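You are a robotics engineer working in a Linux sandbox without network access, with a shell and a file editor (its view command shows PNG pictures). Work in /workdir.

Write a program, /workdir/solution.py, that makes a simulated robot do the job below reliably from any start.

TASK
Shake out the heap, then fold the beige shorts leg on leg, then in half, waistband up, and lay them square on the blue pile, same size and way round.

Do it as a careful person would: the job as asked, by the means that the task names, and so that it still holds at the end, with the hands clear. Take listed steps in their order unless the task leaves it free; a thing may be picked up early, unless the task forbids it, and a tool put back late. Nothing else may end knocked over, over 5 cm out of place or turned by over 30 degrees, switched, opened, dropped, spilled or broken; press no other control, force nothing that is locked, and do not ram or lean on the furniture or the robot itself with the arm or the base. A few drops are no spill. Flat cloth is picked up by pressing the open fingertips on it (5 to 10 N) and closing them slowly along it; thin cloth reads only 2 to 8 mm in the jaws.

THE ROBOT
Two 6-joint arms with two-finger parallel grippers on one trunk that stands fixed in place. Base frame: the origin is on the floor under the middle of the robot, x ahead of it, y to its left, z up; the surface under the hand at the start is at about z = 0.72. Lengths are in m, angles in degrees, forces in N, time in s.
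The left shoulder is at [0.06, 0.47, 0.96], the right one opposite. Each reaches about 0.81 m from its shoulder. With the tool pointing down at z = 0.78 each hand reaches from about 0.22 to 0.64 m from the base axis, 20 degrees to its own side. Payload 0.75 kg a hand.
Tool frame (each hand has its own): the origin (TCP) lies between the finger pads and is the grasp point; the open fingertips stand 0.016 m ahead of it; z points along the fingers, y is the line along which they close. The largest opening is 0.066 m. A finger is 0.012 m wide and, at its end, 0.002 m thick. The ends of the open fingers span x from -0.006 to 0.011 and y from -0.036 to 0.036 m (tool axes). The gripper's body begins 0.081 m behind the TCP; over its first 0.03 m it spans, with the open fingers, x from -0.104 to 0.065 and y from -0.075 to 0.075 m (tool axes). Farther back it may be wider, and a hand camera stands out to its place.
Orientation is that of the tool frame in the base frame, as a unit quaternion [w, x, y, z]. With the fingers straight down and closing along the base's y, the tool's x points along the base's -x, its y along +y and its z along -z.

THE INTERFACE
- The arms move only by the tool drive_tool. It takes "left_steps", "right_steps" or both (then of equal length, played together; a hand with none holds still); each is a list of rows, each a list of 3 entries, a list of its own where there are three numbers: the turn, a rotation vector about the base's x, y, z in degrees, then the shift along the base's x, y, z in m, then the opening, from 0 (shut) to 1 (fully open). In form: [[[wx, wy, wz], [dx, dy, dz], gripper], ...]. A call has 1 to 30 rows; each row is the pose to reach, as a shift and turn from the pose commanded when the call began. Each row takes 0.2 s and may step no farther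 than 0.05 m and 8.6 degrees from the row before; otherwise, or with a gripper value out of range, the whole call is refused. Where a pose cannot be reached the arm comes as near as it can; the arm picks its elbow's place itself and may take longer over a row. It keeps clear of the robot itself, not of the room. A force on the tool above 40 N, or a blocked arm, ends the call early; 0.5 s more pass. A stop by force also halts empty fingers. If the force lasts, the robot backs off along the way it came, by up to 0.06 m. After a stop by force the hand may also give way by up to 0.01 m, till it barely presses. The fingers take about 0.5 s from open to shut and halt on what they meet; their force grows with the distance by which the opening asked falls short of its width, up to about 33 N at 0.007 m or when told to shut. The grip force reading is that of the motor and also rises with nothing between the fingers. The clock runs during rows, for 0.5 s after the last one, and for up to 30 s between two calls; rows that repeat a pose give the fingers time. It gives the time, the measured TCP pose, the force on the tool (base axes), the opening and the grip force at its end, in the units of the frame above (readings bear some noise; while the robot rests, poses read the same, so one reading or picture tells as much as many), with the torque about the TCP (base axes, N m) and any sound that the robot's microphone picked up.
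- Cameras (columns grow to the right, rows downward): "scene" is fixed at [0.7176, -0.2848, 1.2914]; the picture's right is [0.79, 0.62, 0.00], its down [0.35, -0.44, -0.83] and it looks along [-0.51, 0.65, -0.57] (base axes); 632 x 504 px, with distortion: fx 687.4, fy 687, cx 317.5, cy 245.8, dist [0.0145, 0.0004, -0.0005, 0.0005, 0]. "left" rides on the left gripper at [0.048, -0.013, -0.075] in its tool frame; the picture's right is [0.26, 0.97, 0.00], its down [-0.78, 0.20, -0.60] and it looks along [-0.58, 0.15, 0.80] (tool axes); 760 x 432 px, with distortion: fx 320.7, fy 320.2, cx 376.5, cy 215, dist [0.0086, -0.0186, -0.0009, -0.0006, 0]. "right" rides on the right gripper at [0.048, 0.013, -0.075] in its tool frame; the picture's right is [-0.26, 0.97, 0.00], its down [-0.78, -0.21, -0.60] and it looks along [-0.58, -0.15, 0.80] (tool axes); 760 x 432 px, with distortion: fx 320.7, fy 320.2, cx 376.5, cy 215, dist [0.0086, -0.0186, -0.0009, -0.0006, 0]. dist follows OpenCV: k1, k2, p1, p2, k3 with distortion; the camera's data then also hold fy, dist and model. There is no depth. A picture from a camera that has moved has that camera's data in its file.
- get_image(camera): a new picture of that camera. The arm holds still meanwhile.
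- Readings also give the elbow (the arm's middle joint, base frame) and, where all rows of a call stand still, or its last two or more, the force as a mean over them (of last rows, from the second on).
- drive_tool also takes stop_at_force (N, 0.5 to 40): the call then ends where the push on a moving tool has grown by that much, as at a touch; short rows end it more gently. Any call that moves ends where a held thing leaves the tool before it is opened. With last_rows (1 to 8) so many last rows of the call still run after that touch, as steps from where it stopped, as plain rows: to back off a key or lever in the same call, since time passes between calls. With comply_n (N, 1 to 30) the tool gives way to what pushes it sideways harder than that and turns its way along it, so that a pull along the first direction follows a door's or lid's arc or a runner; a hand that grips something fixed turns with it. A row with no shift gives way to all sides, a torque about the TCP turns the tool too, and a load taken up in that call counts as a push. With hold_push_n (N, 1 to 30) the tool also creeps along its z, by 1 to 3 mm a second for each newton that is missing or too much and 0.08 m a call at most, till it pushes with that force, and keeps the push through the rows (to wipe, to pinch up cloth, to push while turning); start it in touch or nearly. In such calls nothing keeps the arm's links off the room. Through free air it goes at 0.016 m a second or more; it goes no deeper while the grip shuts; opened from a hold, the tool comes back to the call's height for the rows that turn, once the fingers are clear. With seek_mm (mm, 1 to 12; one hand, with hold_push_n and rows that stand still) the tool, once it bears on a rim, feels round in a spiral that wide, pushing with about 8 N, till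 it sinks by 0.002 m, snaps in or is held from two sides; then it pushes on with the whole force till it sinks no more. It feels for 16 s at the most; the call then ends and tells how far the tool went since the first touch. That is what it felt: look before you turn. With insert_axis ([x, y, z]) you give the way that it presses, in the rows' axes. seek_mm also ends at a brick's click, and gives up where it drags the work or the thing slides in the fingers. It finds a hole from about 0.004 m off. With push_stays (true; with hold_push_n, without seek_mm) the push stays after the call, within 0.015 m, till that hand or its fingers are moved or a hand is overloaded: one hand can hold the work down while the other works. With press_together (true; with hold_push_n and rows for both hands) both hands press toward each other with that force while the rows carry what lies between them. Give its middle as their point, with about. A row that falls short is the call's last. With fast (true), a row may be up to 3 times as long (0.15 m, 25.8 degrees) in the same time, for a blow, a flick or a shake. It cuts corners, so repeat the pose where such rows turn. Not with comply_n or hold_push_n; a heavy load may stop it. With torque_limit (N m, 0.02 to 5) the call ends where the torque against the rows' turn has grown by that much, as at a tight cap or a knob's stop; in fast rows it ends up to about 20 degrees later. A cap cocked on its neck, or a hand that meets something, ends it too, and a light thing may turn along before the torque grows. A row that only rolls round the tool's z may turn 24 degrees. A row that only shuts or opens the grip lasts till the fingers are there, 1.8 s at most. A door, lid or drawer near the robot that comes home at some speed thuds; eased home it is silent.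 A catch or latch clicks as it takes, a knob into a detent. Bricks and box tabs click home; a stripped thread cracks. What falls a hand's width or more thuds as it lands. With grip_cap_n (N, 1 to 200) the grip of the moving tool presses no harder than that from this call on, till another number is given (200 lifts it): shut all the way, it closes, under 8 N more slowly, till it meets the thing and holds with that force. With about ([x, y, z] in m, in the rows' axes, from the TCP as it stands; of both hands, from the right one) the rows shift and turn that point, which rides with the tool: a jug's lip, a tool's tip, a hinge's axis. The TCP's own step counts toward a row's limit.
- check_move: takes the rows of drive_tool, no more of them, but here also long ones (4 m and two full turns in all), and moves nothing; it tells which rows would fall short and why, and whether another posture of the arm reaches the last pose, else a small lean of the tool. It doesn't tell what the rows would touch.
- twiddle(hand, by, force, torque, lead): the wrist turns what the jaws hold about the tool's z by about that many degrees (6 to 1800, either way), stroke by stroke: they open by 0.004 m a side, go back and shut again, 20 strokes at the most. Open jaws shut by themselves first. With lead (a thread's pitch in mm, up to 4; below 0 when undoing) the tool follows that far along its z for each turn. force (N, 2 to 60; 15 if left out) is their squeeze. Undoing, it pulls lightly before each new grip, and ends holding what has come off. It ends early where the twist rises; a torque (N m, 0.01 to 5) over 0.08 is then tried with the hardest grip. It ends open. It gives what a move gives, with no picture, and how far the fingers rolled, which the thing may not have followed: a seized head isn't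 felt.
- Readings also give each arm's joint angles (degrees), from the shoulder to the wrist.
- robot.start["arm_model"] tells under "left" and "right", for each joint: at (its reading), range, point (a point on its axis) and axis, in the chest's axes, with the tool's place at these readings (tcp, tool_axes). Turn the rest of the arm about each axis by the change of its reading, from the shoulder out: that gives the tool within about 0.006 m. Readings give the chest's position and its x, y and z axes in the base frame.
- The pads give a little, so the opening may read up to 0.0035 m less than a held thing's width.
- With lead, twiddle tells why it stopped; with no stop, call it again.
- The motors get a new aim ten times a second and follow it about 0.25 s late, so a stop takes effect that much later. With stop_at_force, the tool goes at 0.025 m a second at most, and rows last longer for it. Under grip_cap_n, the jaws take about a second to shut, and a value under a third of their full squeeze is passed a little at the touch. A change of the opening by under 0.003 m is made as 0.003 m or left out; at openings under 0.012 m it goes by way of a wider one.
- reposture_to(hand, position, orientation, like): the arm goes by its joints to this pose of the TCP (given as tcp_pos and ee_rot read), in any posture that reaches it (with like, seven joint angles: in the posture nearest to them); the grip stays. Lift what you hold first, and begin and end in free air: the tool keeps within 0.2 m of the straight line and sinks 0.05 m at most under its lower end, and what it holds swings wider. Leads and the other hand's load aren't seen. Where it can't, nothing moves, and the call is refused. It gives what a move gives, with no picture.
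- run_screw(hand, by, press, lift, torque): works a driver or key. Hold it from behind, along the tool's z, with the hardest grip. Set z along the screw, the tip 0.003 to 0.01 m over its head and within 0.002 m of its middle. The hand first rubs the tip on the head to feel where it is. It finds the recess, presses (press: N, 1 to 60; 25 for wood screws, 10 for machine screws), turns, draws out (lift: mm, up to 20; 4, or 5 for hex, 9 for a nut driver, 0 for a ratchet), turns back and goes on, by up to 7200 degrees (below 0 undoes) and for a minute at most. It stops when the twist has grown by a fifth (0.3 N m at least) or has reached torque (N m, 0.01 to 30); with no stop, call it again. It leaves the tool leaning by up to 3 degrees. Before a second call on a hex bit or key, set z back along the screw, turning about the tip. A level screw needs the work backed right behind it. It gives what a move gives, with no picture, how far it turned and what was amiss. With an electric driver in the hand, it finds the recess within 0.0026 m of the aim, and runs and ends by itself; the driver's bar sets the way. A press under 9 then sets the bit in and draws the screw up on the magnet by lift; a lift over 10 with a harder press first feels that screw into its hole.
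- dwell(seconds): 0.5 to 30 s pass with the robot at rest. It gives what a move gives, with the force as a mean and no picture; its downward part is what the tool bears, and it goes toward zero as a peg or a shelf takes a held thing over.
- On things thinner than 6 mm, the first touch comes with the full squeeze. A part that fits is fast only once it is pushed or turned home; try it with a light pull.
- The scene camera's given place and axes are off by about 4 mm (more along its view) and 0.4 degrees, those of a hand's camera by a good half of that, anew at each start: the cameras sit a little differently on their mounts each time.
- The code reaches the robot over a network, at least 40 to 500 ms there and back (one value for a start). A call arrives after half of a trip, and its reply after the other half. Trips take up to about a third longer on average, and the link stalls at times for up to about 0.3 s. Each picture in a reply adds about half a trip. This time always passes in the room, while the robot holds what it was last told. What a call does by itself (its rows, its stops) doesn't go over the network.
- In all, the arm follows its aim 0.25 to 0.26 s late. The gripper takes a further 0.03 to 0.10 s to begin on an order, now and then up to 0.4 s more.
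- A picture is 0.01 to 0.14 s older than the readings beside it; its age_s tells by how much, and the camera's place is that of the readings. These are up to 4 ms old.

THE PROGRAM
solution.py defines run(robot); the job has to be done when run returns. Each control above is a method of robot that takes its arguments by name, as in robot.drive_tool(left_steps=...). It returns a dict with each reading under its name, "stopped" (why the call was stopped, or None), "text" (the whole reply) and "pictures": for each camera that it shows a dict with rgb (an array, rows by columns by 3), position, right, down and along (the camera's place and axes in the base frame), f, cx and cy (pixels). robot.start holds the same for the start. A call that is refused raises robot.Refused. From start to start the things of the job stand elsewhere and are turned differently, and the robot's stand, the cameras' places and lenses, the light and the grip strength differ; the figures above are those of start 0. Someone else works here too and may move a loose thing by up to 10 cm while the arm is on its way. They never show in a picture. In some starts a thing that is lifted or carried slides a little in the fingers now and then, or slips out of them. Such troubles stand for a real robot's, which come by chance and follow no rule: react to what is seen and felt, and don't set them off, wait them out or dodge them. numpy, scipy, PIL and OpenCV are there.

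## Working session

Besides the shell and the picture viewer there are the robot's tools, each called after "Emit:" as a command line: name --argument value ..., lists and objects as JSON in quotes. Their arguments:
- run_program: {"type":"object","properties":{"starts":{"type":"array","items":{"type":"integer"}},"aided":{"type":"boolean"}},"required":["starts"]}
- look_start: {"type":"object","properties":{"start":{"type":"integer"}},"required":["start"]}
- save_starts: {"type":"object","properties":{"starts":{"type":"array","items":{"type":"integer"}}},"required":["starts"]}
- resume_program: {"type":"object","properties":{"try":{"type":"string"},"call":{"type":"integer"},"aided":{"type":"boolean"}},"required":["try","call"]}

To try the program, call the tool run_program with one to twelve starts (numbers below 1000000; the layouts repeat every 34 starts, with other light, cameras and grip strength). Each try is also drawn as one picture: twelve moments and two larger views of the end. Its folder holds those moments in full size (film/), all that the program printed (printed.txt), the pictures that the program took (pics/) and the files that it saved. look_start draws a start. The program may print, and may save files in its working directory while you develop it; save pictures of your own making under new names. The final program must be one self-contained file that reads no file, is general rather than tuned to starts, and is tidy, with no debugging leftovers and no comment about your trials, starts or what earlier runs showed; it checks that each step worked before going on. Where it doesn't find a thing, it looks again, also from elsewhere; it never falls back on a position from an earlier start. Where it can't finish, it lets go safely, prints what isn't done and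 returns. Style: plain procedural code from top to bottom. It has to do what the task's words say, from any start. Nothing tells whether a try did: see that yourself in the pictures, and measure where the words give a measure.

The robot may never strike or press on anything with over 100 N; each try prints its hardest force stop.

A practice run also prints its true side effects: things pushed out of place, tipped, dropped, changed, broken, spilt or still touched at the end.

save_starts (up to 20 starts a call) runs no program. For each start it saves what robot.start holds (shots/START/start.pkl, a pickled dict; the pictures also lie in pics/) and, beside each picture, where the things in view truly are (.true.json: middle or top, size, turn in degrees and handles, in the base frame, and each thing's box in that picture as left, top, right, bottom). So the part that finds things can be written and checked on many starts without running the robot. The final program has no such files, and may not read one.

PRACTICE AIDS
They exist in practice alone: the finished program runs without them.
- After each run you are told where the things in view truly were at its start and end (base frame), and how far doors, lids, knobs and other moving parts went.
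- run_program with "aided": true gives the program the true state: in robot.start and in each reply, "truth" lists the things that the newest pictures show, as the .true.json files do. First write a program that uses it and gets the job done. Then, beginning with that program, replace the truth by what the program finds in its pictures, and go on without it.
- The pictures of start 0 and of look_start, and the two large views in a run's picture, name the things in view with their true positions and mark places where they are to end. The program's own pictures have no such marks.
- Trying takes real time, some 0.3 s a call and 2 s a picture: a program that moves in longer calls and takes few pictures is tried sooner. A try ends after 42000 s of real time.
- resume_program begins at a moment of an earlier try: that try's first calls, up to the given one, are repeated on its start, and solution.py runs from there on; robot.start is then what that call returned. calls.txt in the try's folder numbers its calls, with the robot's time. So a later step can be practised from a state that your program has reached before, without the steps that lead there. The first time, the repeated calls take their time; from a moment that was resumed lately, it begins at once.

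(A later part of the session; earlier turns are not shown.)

```bash
cd /workdir; ls; ls dev; wc -l dev/*.py; cat dev/a_arm.py
```

```text
__pycache__
dev
mont.py
pics
runs
shots
solution.py
start0
tmp
a_arm.py
a_arm_018.py
a_arm_019.py
a_arm_020.py
a_arm_021.py
a_arm_022.py
a_arm_023.py
a_arm_old.py
b_see.py
brief.py
build.sh
c_find.py
c_find_019.py
c_find_020.py
c_find_021.py
c_find_022.py
c_find_023.py
cal.py
chain.py
d_job.py
d_job_012.py
d_job_014.py
d_job_017.py
d_job_018.py
d_job_019.py
d_job_020.py
d_job_021.py
d_job_022.py
d_job_023.py
devlib.py
e1.py
e10.py
e11.py
e12.py
e13.py
e14.py
e15.py
e16.py
e17.py
e18.py
e19.py
e2.py
e20.py
e3.py
e4.py
e5.py
e6.py
e7.py
e8.py
e9.py
edit.py
fitk.py
ids.py
lay.py
lg.sh
lib0.py
lib1.py
lib2.py
mock.py
mock_v.py
show.py
t_arm.py
t_b.py
t_b2.py
t_base.py
t_bask.py
t_blue.py
t_cal.py
t_fan.py
t_gap.py
t_half.py
t_heap.py
t_hem.py
t_len.py
t_moved.py
t_n.py
t_pair.py
t_place.py
t_sc.py
t_seam.py
t_shape.py
t_size.py
t_top.py
t_tow.py
t_w.py
t_watch.py
t_wb.py
t_x.py
t_y.py
t_z.py
u.py
widths.py
   243 dev/a_arm.py
   213 dev/a_arm_018.py
   232 dev/a_arm_019.py
   234 dev/a_arm_020.py
   234 dev/a_arm_021.py
   235 dev/a_arm_022.py
   243 dev/a_arm_023.py
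   151 dev/a_arm_old.py
   270 dev/b_see.py
    15 dev/brief.py
   158 dev/c_find.py
   135 dev/c_find_019.py
   158 dev/c_find_020.py
   159 dev/c_find_021.py
   157 dev/c_find_022.py
   159 dev/c_find_023.py
    64 dev/cal.py
    46 dev/chain.py
   723 dev/d_job.py
   387 dev/d_job_012.py
   421 dev/d_job_014.py
   429 dev/d_job_017.py
   502 dev/d_job_018.py
   569 dev/d_job_019.py
   629 dev/d_job_020.py
   629 dev/d_job_021.py
   656 dev/d_job_022.py
   674 dev/d_job_023.py
    36 dev/devlib.py
    17 dev/e1.py
    38 dev/e10.py
    32 dev/e11.py
    56 dev/e12.py
    83 dev/e13.py
    21 dev/e14.py
     7 dev/e15.py
     6 dev/e16.py
     6 dev/e17.py
     4 dev/e18.py
     5 dev/e19.py
    12 dev/e2.py
    17 dev/e20.py
    28 dev/e3.py
    52 dev/e4.py
    49 dev/e5.py
   134 dev/e6.py
     9 dev/e7.py
    13 dev/e8.py
    19 dev/e9.py
     7 dev/edit.py
    28 dev/fitk.py
     4 dev/ids.py
    19 dev/lay.py
    76 dev/lib0.py
    53 dev/lib1.py
    45 dev/lib2.py
    63 dev/mock.py
    58 dev/mock_v.py
    11 dev/show.py
    18 dev/t_arm.py
    15 dev/t_b.py
     5 dev/t_b2.py
    28 dev/t_base.py
     9 dev/t_bask.py
    10 dev/t_blue.py
    27 dev/t_cal.py
     9 dev/t_fan.py
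    20 dev/t_gap.py
     9 dev/t_half.py
    12 dev/t_heap.py
    11 dev/t_hem.py
    11 dev/t_len.py
    10 dev/t_moved.py
    14 dev/t_n.py
    18 dev/t_pair.py
    24 dev/t_place.py
    10 dev/t_sc.py
    11 dev/t_seam.py
    14 dev/t_shape.py
    18 dev/t_size.py
    15 dev/t_top.py
    12 dev/t_tow.py
    14 dev/t_w.py
    19 dev/t_watch.py
    15 dev/t_wb.py
    12 dev/t_x.py
    14 dev/t_y.py
    14 dev/t_z.py
    38 dev/u.py
    12 dev/widths.py
 10201 total
import re

import cv2
import numpy as np
from scipy.optimize import least_squares
from scipy.spatial.transform import Rotation as Rot

HANDS = ('left', 'right')
SIDE = {'left': 1, 'right': -1}
OTHER = {'left': 'right', 'right': 'left'}
SHOULDER = {h: np.array([0.06, 0.47 * SIDE[h], 0.96]) for h in HANDS}
UPPER_ARM, FOREARM, HAND, ELBOW_OFFSET = 0.3059, 0.30, 0.20, 11.3
TIP_DEPTH, GRIP_DEPTH, HALF_OPENING = 0.016, 0.012, 0.033
GRIPPER = [(x, side * y, z) for side in (1, -1) for x, y, z in
           ((0, 0.01, 0.015), (0, 0.04, -0.03), (0, 0.08, -0.07), (-0.105, 0.04, -0.07), (0.075, 0.04, -0.07))]
DOWN = Rot.from_quat([0, 1, 0, 0])
TABLE = 0.72
BOARD_THICKNESS, PILE_HEIGHT, BASKET_HEIGHT = 0.008, 0.04, 0.09
UP = np.array([0.0, 0.0, 1.0])
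CELL, MAP_ORIGIN, MAP_SHAPE = 0.002, np.array([0.08, -0.7]), (880, 480)
GREEN, TAN, BLUE, GREY_BLUE, HIDDEN = 1, 2, 3, 4, 5
OPEN_FINGERS = (((0, 135), (280, 113), (280, 150), (135, 432), (0, 432)),
                ((473, 195), (488, 167), (700, 275), (760, 290), (760, 432), (524, 432)))
SHUT_FINGERS = (((700, 432), (696, 305), (540, 246), (481, 212), (380, 146), (253, 190), (177, 172), (115, 250), (105, 432)),)
SURVEY_POSES = ((0.35, 0.4, 1.12, 15, -80), (0.32, 0.22, 1.15, 5, 0), (0.35, 0.42, 1.12, 15, 80),
                (0.42, 0.48, 1.15, 30, 165), (0.42, 0.15, 1.13, 38, 165))
SWING, STAND, NEAREST, FARTHEST = 40, 0.155, 0.255, 0.695
PUSH, SQUEEZE = 9, 14
BITE, SWEEP, MARGIN, HEM, BOTH_LEGS = 0.04, 0.025, 0.019, 0.035, 0.0046
INSET, SKID, SLACK, WIDEST_GAP = 0.018, 0.005, 0.02, 0.036
WAIST_SPAN, LIFT = 0.365, 0.045
RISE, LEG, BULGE, SLANT, HEAVIEST = 0.278, 0.2, 0.012, 0.016, np.array([-0.028, 0])
DOUBLED = np.array([(-RISE, 0), (0, 0), (LEG, 0.04), (LEG, 0.305), (0, 0.28), (-RISE, 0.19)])
PULLS = ((0.27, 0.12), (0.26, 0.18), (0.25, 0.22), (0.24, 0.26))
WRISTS = ((-80, -30), (-20, -50), (-50, -40))
TOW_GRIPS = ((112, 180), (-125, 180), (-55, -90))

S = {}


# ---------------------------------------------------------------- geometry

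def wrap(angle):
    return (angle + 180) % 360 - 180


def heading(v):
    return np.degrees(np.arctan2(v[1], v[0]))


def towards(angle):
    return np.array([np.cos(np.radians(angle)), np.sin(np.radians(angle))])


def unit(v):
    return np.asarray(v, float) / (np.linalg.norm(v, axis=-1, keepdims=True) + 1e-12)


def at(xy, z):
    return np.array([xy[0], xy[1], z], float)


def within(place, points):
    """Points given along and to the left of a place (x, y, heading), in the base frame."""
    return place[:2] + np.asarray(points) @ np.array([towards(place[2]), towards(place[2] + 90)])


def seen_from(place, points):
    """Points of the base frame, along and to the left of a place."""
    return (np.asarray(points) - place[:2]) @ np.array([towards(place[2]), towards(place[2] + 90)]).T


def turn_z(angle):
    return Rot.from_euler('z', angle, degrees=True)


def orient(yaw, lean=0, lean_to=0):
    """Tool pointing down, its -x along yaw, then tipped so that it points towards lean_to."""
    return Rot.from_rotvec(np.radians(lean) * at(towards(lean_to - 90), 0)) * turn_z(yaw) * DOWN


def azimuth(h, p):
    return heading(np.asarray(p)[:2] - SHOULDER[h][:2])


def distance(h, p):
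    return np.linalg.norm(np.asarray(p)[:2] - SHOULDER[h][:2])


def radial(h, p, lean=0, twist=0):
    """Tool leaning outward in the plane of the arm."""
    return orient(azimuth(h, p) + twist, lean, azimuth(h, p))


def forward(h, q):
    """Tool position and rotation matrix from pan, lift, elbow, roll, pitch and twist."""
    upper, fore, wrist = Rot.from_euler('ZYZ', [[q[0], q[1] + ELBOW_OFFSET, 0], [q[0], q[1] + q[2], 0], q[3:]],
                                        degrees=True).as_matrix()
    tool = fore @ wrist
    return SHOULDER[h] + upper[:, 2] * UPPER_ARM + fore[:, 2] * FOREARM + tool[:, 2] * HAND, tool


def inverse(h, p, tool):
    """The joint angles of a pose, and the wrist's place as seen from the shoulder."""
    wrist = np.asarray(p) - HAND * tool.apply(UP) - SHOULDER[h]
    d = np.clip(np.linalg.norm(wrist), 0.1, 0.6)
    bend = 180 - np.degrees(np.arccos((UPPER_ARM ** 2 + FOREARM ** 2 - d * d) / (2 * UPPER_ARM * FOREARM)))
    lift = np.degrees(np.arctan2(np.hypot(*wrist[:2]), wrist[2])
                      - np.arccos((UPPER_ARM ** 2 + d * d - FOREARM ** 2) / (2 * UPPER_ARM * d)))
    fore = Rot.from_euler('ZY', [heading(wrist), lift + bend], degrees=True)
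    roll, pitch, twist = (fore.inv() * tool).as_euler('ZYZ', degrees=True)
    if abs(roll) > 100:
        roll, pitch, twist = wrap(roll + 180), -pitch, wrap(twist + 180)
    return np.array([heading(wrist), lift - ELBOW_OFFSET, bend + ELBOW_OFFSET, roll, pitch, twist]), wrist


def reachable(h, p, tool, spare=0.0):
    """Whether the arm takes this pose with some room left in every joint."""
    q, wrist = inverse(h, p, tool)
    _, lift, _, roll, pitch, twist = q - S['fit'][h][6:]
    out = np.hypot(*wrist[:2]) + spare
    return (0.13 < np.hypot(out, wrist[2]) < 0.592 and out > 0.08 and lift < 68
            and abs(roll) < 85 and 12 < pitch < 120 and abs(twist) < 168)


def reach_pose(h, tip, yaw, least_lean=0, swing=0):
    """Pose with the fingertips at tip and the least lean; tip gives way, upward or inward, if no lean reaches it."""
    tip = np.array(tip, float)
    twist = np.clip(yaw - azimuth(h, tip), -160, 160)
    if tip[0] < NEAREST and tip[2] < 0.88 and least_lean == 0:
        tool = orient(azimuth(h, tip) + twist, min(45, (NEAREST - tip[0]) / 0.0013), 180)
        return tip - GRIP_DEPTH * tool.apply(UP), tool
    for _ in range(70):
        most_lean = max(least_lean, int(np.interp(tip[2], (0.755, 0.85), (48, 90))))
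        for lean in [*range(least_lean, most_lean + 1, 3), *range(least_lean - 3, -1, -3)]:
            tool = orient(azimuth(h, tip) + twist, lean, azimuth(h, tip) + swing)
            p = tip - GRIP_DEPTH * tool.apply(UP)
            if reachable(h, p, tool, 0.012):
                return p, tool
        outward = towards(azimuth(h, tip)) * np.sign(distance(h, tip) - 0.4)
        tip += 0.008 * (UP if tip[2] < 0.8 and distance(h, tip) > 0.4 else at(-outward, 0))
    return p, tool


def with_errors(h, p, tool, sign):
    """A pose as read turned into the true one (sign 1), or the other way round (sign -1)."""
    q = inverse(h, p, tool)[0]
    before, after = forward(h, q), forward(h, q + sign * S['fit'][h][6:])
    return [p + after[0] - before[0], Rot.from_matrix(after[1] @ before[1].T) * tool]


# ---------------------------------------------------------------- moving

def reading(h):
    w, x, y, z = S['reply'][h + '_ee_rot']
    return [np.array(S['reply'][h + '_tcp_pos']), Rot.from_quat([x, y, z, w])]


def measured(h):
    return with_errors(h, *reading(h), 1)


def fingertip(h):
    p, tool = measured(h)
    return p + GRIP_DEPTH * tool.apply(UP)


def between(h, a, b, s, by_joints):
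    """Pose part way from a to b, either by the joints or straight with the tool turning along with the arm."""
    grip = a[2] + (b[2] - a[2]) * s
    if by_joints:
        ends = [inverse(h, *e[:2])[0] for e in (a, b)]
        p, axes = forward(h, ends[0] + (ends[1] - ends[0]) * s)
        return [p, Rot.from_matrix(axes), grip]
    ends = [(turn_z(-azimuth(h, e[0])) * e[1] * DOWN.inv()).as_euler('YXZ') for e in (a, b)]
    p = a[0] + (b[0] - a[0]) * s
    return [p, turn_z(azimuth(h, p)) * Rot.from_euler('YXZ', ends[0] + (ends[1] - ends[0]) * s) * DOWN, grip]


def row_sizes(paths):
    return np.array([(np.linalg.norm(a[0] - b[0]), np.degrees((a[1] * b[1].inv()).magnitude()))
                     for rows in paths for a, b in zip(rows, rows[1:])])


def way(p=None, tool=None, grip=None, step=0.048, rows=1, by_joints=False):
    """A waypoint; what is left out stays as it is. step is the longest row, rows their least number."""
    return {'pose': [None if p is None else np.array(p, float), tool, grip], 'step': step, 'rows': rows,
            'by_joints': by_joints}


def plan(ways):
    """The poses to send for these waypoints, row by row, and the row at which each waypoint is reached."""
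    path, arrivals = {h: [S['sent'][h][:2] + S[h][2:]] for h in ways}, []
    for points in zip(*ways.values()):
        goal, least = {}, 1
        for h, w in zip(ways, points):
            w['pose'] = pose = [old if new is None else new for old, new in zip(S[h], w['pose'])]
            least = max(least, w['rows'], int(np.ceil(np.linalg.norm(pose[0] - S[h][0]) / w['step'] - 1e-6)))
            S[h], goal[h] = list(pose), with_errors(h, *pose[:2], -1) + pose[2:]
        for count in range(least, least + 60):
            shares = np.arange(count + 1) / count
            if not arrivals and any(w['by_joints'] for w in points):
                shares = np.r_[0, np.linspace(0.35 / count, 1, count + 1)]
            part = {h: [between(h, path[h][-1], goal[h], s, w['by_joints'] or count > least + 20) for s in shares]
                    for h, w in zip(ways, points)}
            if (row_sizes(part.values()) < [0.14, 24]).all():
                break
        for h in ways:
            path[h] += part[h][1:]
        arrivals.append(len(path[h]) - 1)
    return path, arrivals


def move(ways, hold=0, tries=3, **options):
    """Drives each hand through its waypoints, all in step; after a stop it goes on more slowly. False if it fell short."""
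    path, arrivals = plan(ways)
    path = {h: rows + rows[-1:] * hold for h, rows in path.items()}
    fast = {'fast': True} if (row_sizes(path.values()) > [0.0498, 8.5]).any() else {}
    for first in range(0, arrivals[-1] + hold, 30):
        steps = {h + '_steps': [[np.degrees((r[1] * rows[first][1].inv()).as_rotvec()).round(4).tolist(),
                                 (r[0] - rows[first][0]).round(6).tolist(), float(np.clip(r[2], 0, 1))]
                                for r in rows[first + 1:first + 31]] for h, rows in path.items()}
        try:
            reply = S['reply'] = S['robot'].drive_tool(**steps, **fast, **options)
        except S['robot'].Refused:
            import traceback; note('REFUSED', traceback.format_exc()[-200:])  # DEV
            for h, rows in path.items():
                S[h], S['sent'][h] = measured(h) + rows[first][2:], rows[first]
            return False
        short = ' '.join(str(reply[key]) for key in reply if 'reach' in key)
        if reply['stopped'] or short:
            note('STOPPED', reply['stopped'], short, arrivals)  # DEV
            row = first + int((re.findall(r'row (\d+)', reply['stopped'] or short) + [1])[0])
            for h in ways:
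                S[h], S['sent'][h] = measured(h) + path[h][row][2:], reading(h)
            done = int(np.searchsorted(arrivals[:-1], row)) + bool(short)
            if tries == 1 or done == len(arrivals):
                return False
            rest = {h: [dict(w, step=min(w['step'], 0.04)) for w in points[done:]] for h, points in ways.items()}
            return move(rest, hold, tries - 1, **options)
    S['sent'].update({h: rows[-1] for h, rows in path.items()})
    return True
```

```bash
cd /workdir; cat dev/b_see.py
```

```text
# ---------------------------------------------------------------- cameras

def finger_mask(h, shape):
    """Pixels of a hand's picture that its own fingers hide."""
    mask = np.zeros(shape, np.uint8)
    if h in HANDS:
        fingers = OPEN_FINGERS if S['reply'][h + '_width'] > HALF_OPENING else SHUT_FINGERS
        mask = cv2.dilate(cv2.fillPoly(mask, [np.array(finger) for finger in fingers], 1), disc(16))
    return (mask[:, ::-1] if h == 'right' else mask) > 0


def disc(radius):
    return cv2.getStructuringElement(cv2.MORPH_ELLIPSE, (2 * int(radius) + 1,) * 2)


def colour_kinds(rgb):
    """The colour class of each pixel, with red and blue balanced on the table's green."""
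    r, g, b = cv2.split(cv2.GaussianBlur(rgb, (0, 0), 1.0) + 3)
    burnt = (r > 250) & (g > 245)
    green = (r < 0.95 * g) & (b < g) & (r + b < 1.82 * g) & (g > 60)
    if green.sum() > 2000:
        gain = np.clip(np.sqrt(1.08 / np.median(b[green] / r[green])), 0.92, 1.05)
        r, b = r / gain, b * gain
    kind = np.zeros(r.shape, np.uint8)
    kind[(b > 1.06 * r) & (b > 1.02 * g) & (b > 35)] = GREY_BLUE
    kind[(b > 1.3 * r) & (b > 1.2 * g) & (b > 35)] = BLUE
    kind[(r < 0.95 * g) & (b < 0.99 * g) & (r + b < 1.86 * g) & (g > 28)] = GREEN
    kind[(r > 0.96 * g) & (b < 0.93 * r) & (r > 45) | burnt] = TAN
    return kind


def make_view(h, picture):
    """A picture with its colour classes and the joint readings that go with it."""
    view = dict(picture, hand=h, place=np.array(picture['position'], float),
                axes=np.array([picture['right'], picture['down'], picture['along']], float),
                lens=np.array([[picture['f'], 0, picture['cx']], [0, picture['fy'], picture['cy']], [0, 0, 1]]),
                dist=np.array(picture['dist'], float))
    view['given'] = view['place'], view['axes']
    if h in HANDS:
        sign = -SIDE[h]
        view['joints'] = np.array(S['reply'][h + '_joint angles'])[[0, 1, 3, 4, 5, 6]] * [sign, 1, 1, sign, 1, sign]
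    view['kind'] = colour_kinds(np.asarray(picture['rgb'], np.float32))
    view['kind'][finger_mask(h, view['kind'].shape)] = HIDDEN
    view['rim'] = green_rim(view)
    return view


def camera_rays(view, pixels):
    flat = cv2.undistortPoints(np.array(pixels, float).reshape(-1, 1, 2), view['lens'], view['dist']).reshape(-1, 2)
    return unit(np.c_[flat, np.ones(len(flat))])


def project(view, points):
    local = (np.asarray(points) - view['place']) @ view['axes'].T
    depth = np.maximum(local[..., 2], 1e-4)
    x, y = np.clip(local[..., 0] / depth, -9, 9), np.clip(local[..., 1] / depth, -9, 9)
    k1, k2, p1, p2, k3 = view['dist']
    r = np.minimum(x * x + y * y, 2.5)
    gain = 1 + k1 * r + k2 * r ** 2 + k3 * r ** 3
    return np.stack([view['cx'] + view['f'] * (x * gain + 2 * p1 * x * y + p2 * (r + 2 * x * x)),
                     view['cy'] + view['fy'] * (y * gain + p1 * (r + 2 * y * y) + 2 * p2 * x * y)], -1)


def green_rim(view):
    """Rays to the borders of the table's green, and the normal of the plane each border runs in."""
    green = cv2.morphologyEx(np.uint8(view['kind'] == GREEN), cv2.MORPH_OPEN, disc(1))
    clear = cv2.erode(np.uint8(~np.isin(view['kind'], (HIDDEN, BLUE))), disc(5), borderValue=0)
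    here, ahead = [np.zeros((1, 2))], [np.ones((1, 2))]
    for line in cv2.findContours(green, cv2.RETR_LIST, cv2.CHAIN_APPROX_NONE)[0]:
        line = line[:, 0]
        if len(line) > 100:
            after, before = np.roll(line, -8, 0), np.roll(line, 8, 0)
            straight = np.linalg.norm((after + before) / 2 - line, axis=1) < 1.3
            keep = straight & (clear[line[:, 1], line[:, 0]] > 0) & (np.arange(len(line)) % 5 == 0)
            along = unit(after - before)
            border = line + 0.5 * along[:, ::-1] * [-1, 1]
            here.append(border[keep])
            ahead.append((border + along)[keep])
    rays = camera_rays(view, np.vstack(here))
    return rays, unit(np.cross(rays, camera_rays(view, np.vstack(ahead))))


def box_corners(box):
    """Corners of (x, y, length, width, yaw), anticlockwise."""
    half = np.array([[1, 1], [-1, 1], [-1, -1], [1, -1]]) * box[2:4] / 2
    return box[:2] + half[:, :1] * towards(box[4]) + half[:, 1:] * towards(box[4] + 90)


def landmarks(place, table, board):
    """The edges of table and board that border on green as seen from place: their two ends."""
    edges = []
    for box, top in ((table, TABLE), (board, TABLE + BOARD_THICKNESS)):
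        if box is not None:
            corners = box_corners(box)
            for a, b in zip(corners, np.roll(corners, -1, 0)):
                z = TABLE if (place[:2] - a) @ towards(heading(b - a) - 90) > 0 else top
                edges.append([at(a, z), at(b, z)][::1 if box is table else -1])
    return np.array(edges)


def match_edges(view, place, axes, edges, tolerance):
    """For each border ray, the edge it lies on, or -1."""
    rays, normals = view['rim'][0] @ axes, view['rim'][1] @ axes
    a, b = edges[:, 0] - place, edges[:, 1] - place
    planes = unit(np.cross(a, b))
    miss = np.abs(rays @ planes.T)
    miss[(rays @ np.cross(planes, a).T < 0) | (rays @ np.cross(b, planes).T < 0) | (normals @ planes.T < 0.975)] = 9
    return np.where(miss.min(1) < tolerance, miss.argmin(1), -1)


def edge_misses(view, place, axes, edges, match):
    planes = unit(np.cross(edges[:, 0] - place, edges[:, 1] - place))
    return (view['rim'][0][match >= 0] @ axes * planes[match[match >= 0]]).sum(1)


def true_camera(view, errors):
    """Place and axes of a camera, and how far its tool is off, given joint and mount errors."""
    place, axes = view['given']
    shift, turn = np.zeros(3), np.eye(3)
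    if 'joints' in view:
        read, true = forward(view['hand'], view['joints']), forward(view['hand'], view['joints'] + errors[6:])
        shift, turn = true[0] - read[0], true[1] @ read[1].T
        place = true[0] + turn @ (place - read[0])
    axes = cv2.Rodrigues(np.radians(errors[3:6]))[0] @ axes @ turn.T
    return place + errors[:3] @ axes, axes, shift


def calibrate(views, tolerances):
    """Fits the table, the board and each camera's errors so that all views agree on their edges."""
    mount = [0.0025] * 3 + [0.25] * 3
    spread = {'table': [0.05, 0.2, 0.05, 0.2, 1], 'board': [0.02] * 4 + [5], 'scene': [0.004] * 3 + [0.4] * 3,
              'left': mount + [1, 1, 1, 3, 3, 3], 'right': mount + [1, 1, 1, 3, 3, 3]}
    fit = S['fit']
    names = list(fit)
    cuts = np.cumsum([len(fit[name]) for name in names])[:-1]
    scale = np.concatenate([spread[name] for name in names])
    prior = np.concatenate([fit[name] * (name in ('table', 'board')) for name in names])

    def sights(x):
        guess = dict(zip(names, np.split(x, cuts)))
        for view in views:
            place, axes, shift = true_camera(view, guess[view['hand']])
            yield (view, place, axes, landmarks(place, guess['table'], guess.get('board'))), shift

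    def misfit(x, matches, weights, tolerance):
        parts = [(x - prior) / scale]
        for (sight, shift), match, weight in zip(sights(x), matches, weights):
            parts += [weight * np.arcsinh(edge_misses(*sight, match) * 8 / tolerance), shift / 0.012]
        return np.concatenate(parts)

    x = np.concatenate([fit[name] for name in names])
    for tolerance in tolerances:
        matches = [match_edges(*sight, tolerance) for sight, _ in sights(x)]
        weights = [np.sqrt(4 / (12 + np.bincount(m + 1)))[m[m >= 0] + 1] for m in matches]
        x = least_squares(misfit, x, x_scale=scale, max_nfev=4, args=(matches, weights, tolerance)).x
    fit.update(zip(names, np.split(x, cuts)))
    for view in views:
        view['place'], view['axes'], _ = true_camera(view, fit[view['hand']])


def settle(view):
    """Applies the calibration to a new view and trims its turn to the edges that it shows."""
    place, axes, _ = true_camera(view, S['fit'][view['hand']])
    edges = landmarks(place, S['fit']['table'], None)
    match = match_edges(view, place, axes, edges, 0.015)
    weight = np.sqrt(4 / (30 + np.bincount(match + 1)))[match[match >= 0] + 1]

    def misfit(turn):
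        misses = edge_misses(view, place, cv2.Rodrigues(turn)[0] @ axes, edges, match)
        return np.r_[weight * np.arcsinh(misses / 0.003), turn / 0.003]

    view['place'], view['axes'] = place, cv2.Rodrigues(least_squares(misfit, np.zeros(3), x_scale=0.003).x)[0] @ axes
    return view


# ---------------------------------------------------------------- maps of the table top

def to_cell(xy):
    return (np.asarray(xy)[..., :2] - MAP_ORIGIN) / CELL


def to_table(cell):
    return np.asarray(cell) * CELL + MAP_ORIGIN


def cells_of(mask):
    return to_table(np.argwhere(mask)[:, ::-1])


def polygon_mask(corners):
    return cv2.fillPoly(np.zeros(MAP_SHAPE, np.uint8), [np.int32(np.round(to_cell(corners)))], 1) > 0


def box_mask(box, margin=0.0):
    return polygon_mask(box_corners(box + np.array([0, 0, 2, 2, 0]) * margin))


def morph(mask, operation, radius):
    return cv2.morphologyEx(np.uint8(mask), operation, disc(round(radius / CELL))) > 0


def depth_in(mask):
    """How far inside the mask each cell lies; below zero outside."""
    inside, outside = (cv2.distanceTransform(np.uint8(part), cv2.DIST_L2, 5) for part in (mask, ~mask))
    return (inside - outside) * CELL


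def sample(mask, points):
    cell = np.clip(np.round(to_cell(points)).astype(int), 0, np.array(MAP_SHAPE[::-1]) - 1)
    return mask[cell[..., 1], cell[..., 0]]


def top_view(view, z, layer='kind'):
    """The picture as it falls on the level z, cell by cell."""
    rows, columns = np.mgrid[1.5:MAP_SHAPE[0]:4, 1.5:MAP_SHAPE[1]:4]
    pixels = project(view, np.dstack([to_table(np.dstack([columns, rows])), np.full(rows.shape, z)]))
    pixels = cv2.resize(np.float32(pixels), MAP_SHAPE[::-1])
    return cv2.remap(view[layer], pixels, None, cv2.INTER_NEAREST, borderValue=HIDDEN)


def blobs(mask):
    """The filled connected parts of a mask, largest first."""
    lines = cv2.findContours(np.uint8(mask), cv2.RETR_EXTERNAL, cv2.CHAIN_APPROX_NONE)[0]
    lines = sorted((line for line in lines if cv2.contourArea(line) * CELL ** 2 > 0.004), key=cv2.contourArea)
    return [cv2.drawContours(np.zeros(MAP_SHAPE, np.uint8), [line], 0, 1, -1) > 0 for line in lines[::-1]]


def outline(mask):
    lines = cv2.findContours(np.uint8(mask), cv2.RETR_EXTERNAL, cv2.CHAIN_APPROX_NONE)[0]
    return to_table(max(lines, key=len)[::-1, 0])


def fit_box(mask):
    """The smallest box around a mask, its length running away from the robot."""
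    centre, size, yaw = cv2.minAreaRect(np.float32(outline(mask)))
    quarters = round(yaw / 90)
    return np.array([*centre, *np.roll(size, quarters) + CELL, yaw - 90 * quarters])


def guess_table(views):
    """A first box around the green that the views show."""
    kinds = np.array([top_view(view, TABLE) for view in views])
    found = blobs((kinds == GREEN).sum(0) > 0.4 * (kinds != HIDDEN).sum(0))
    if not found:
        return None
    green = cells_of(found[0])
    near, far = np.percentile(green[:, 0], [10, 90]) @ np.array([[9, -1], [-1, 9]]) / 8
    rays = [(view['place'], view['rim'][0] @ view['axes']) for view in views]
    ys = np.concatenate([place[1] + (TABLE - place[2]) * (ray[:, 1] / ray[:, 2])[ray[:, 2] < -0.4] for place, ray in rays])
    right, left = np.percentile(ys, [2.5, 99])
    return np.array([(near + far) / 2, (left + right) / 2, far - near, left - right, 0])


def find_pile(views):
    """Where the top of the blue pile is, or None."""
    kinds = np.array([top_view(view, TABLE + PILE_HEIGHT - 0.005) for view in views])
    blue = np.isin(kinds, (BLUE, GREY_BLUE)).sum(0) > 2 * np.isin(kinds, (GREEN, TAN)).sum(0)
    deep = (kinds == BLUE).sum(0) / np.maximum((kinds != HIDDEN).sum(0), 1)
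    found = [blob for blob in blobs(morph(blue & box_mask(S['fit']['table']), cv2.MORPH_OPEN, 0.008))
             if deep[blob].sum() * CELL ** 2 > 0.015]
    return max(found, key=lambda blob: deep[blob].mean(), default=None)


def guess_board(views, pile):
    """A first box around the board under the pile."""
    kinds = np.array([top_view(view, TABLE + BOARD_THICKNESS) for view in views])
    wood = (kinds == TAN).sum(0) > np.maximum(2 * (kinds == GREEN).sum(0), 0.2 * (kinds != HIDDEN).sum(0))
    board = morph(wood & box_mask(pile, 0.035) | box_mask(pile, 0.004), cv2.MORPH_CLOSE, 0.01)
    return fit_box(morph(board, cv2.MORPH_OPEN, 0.06))
```

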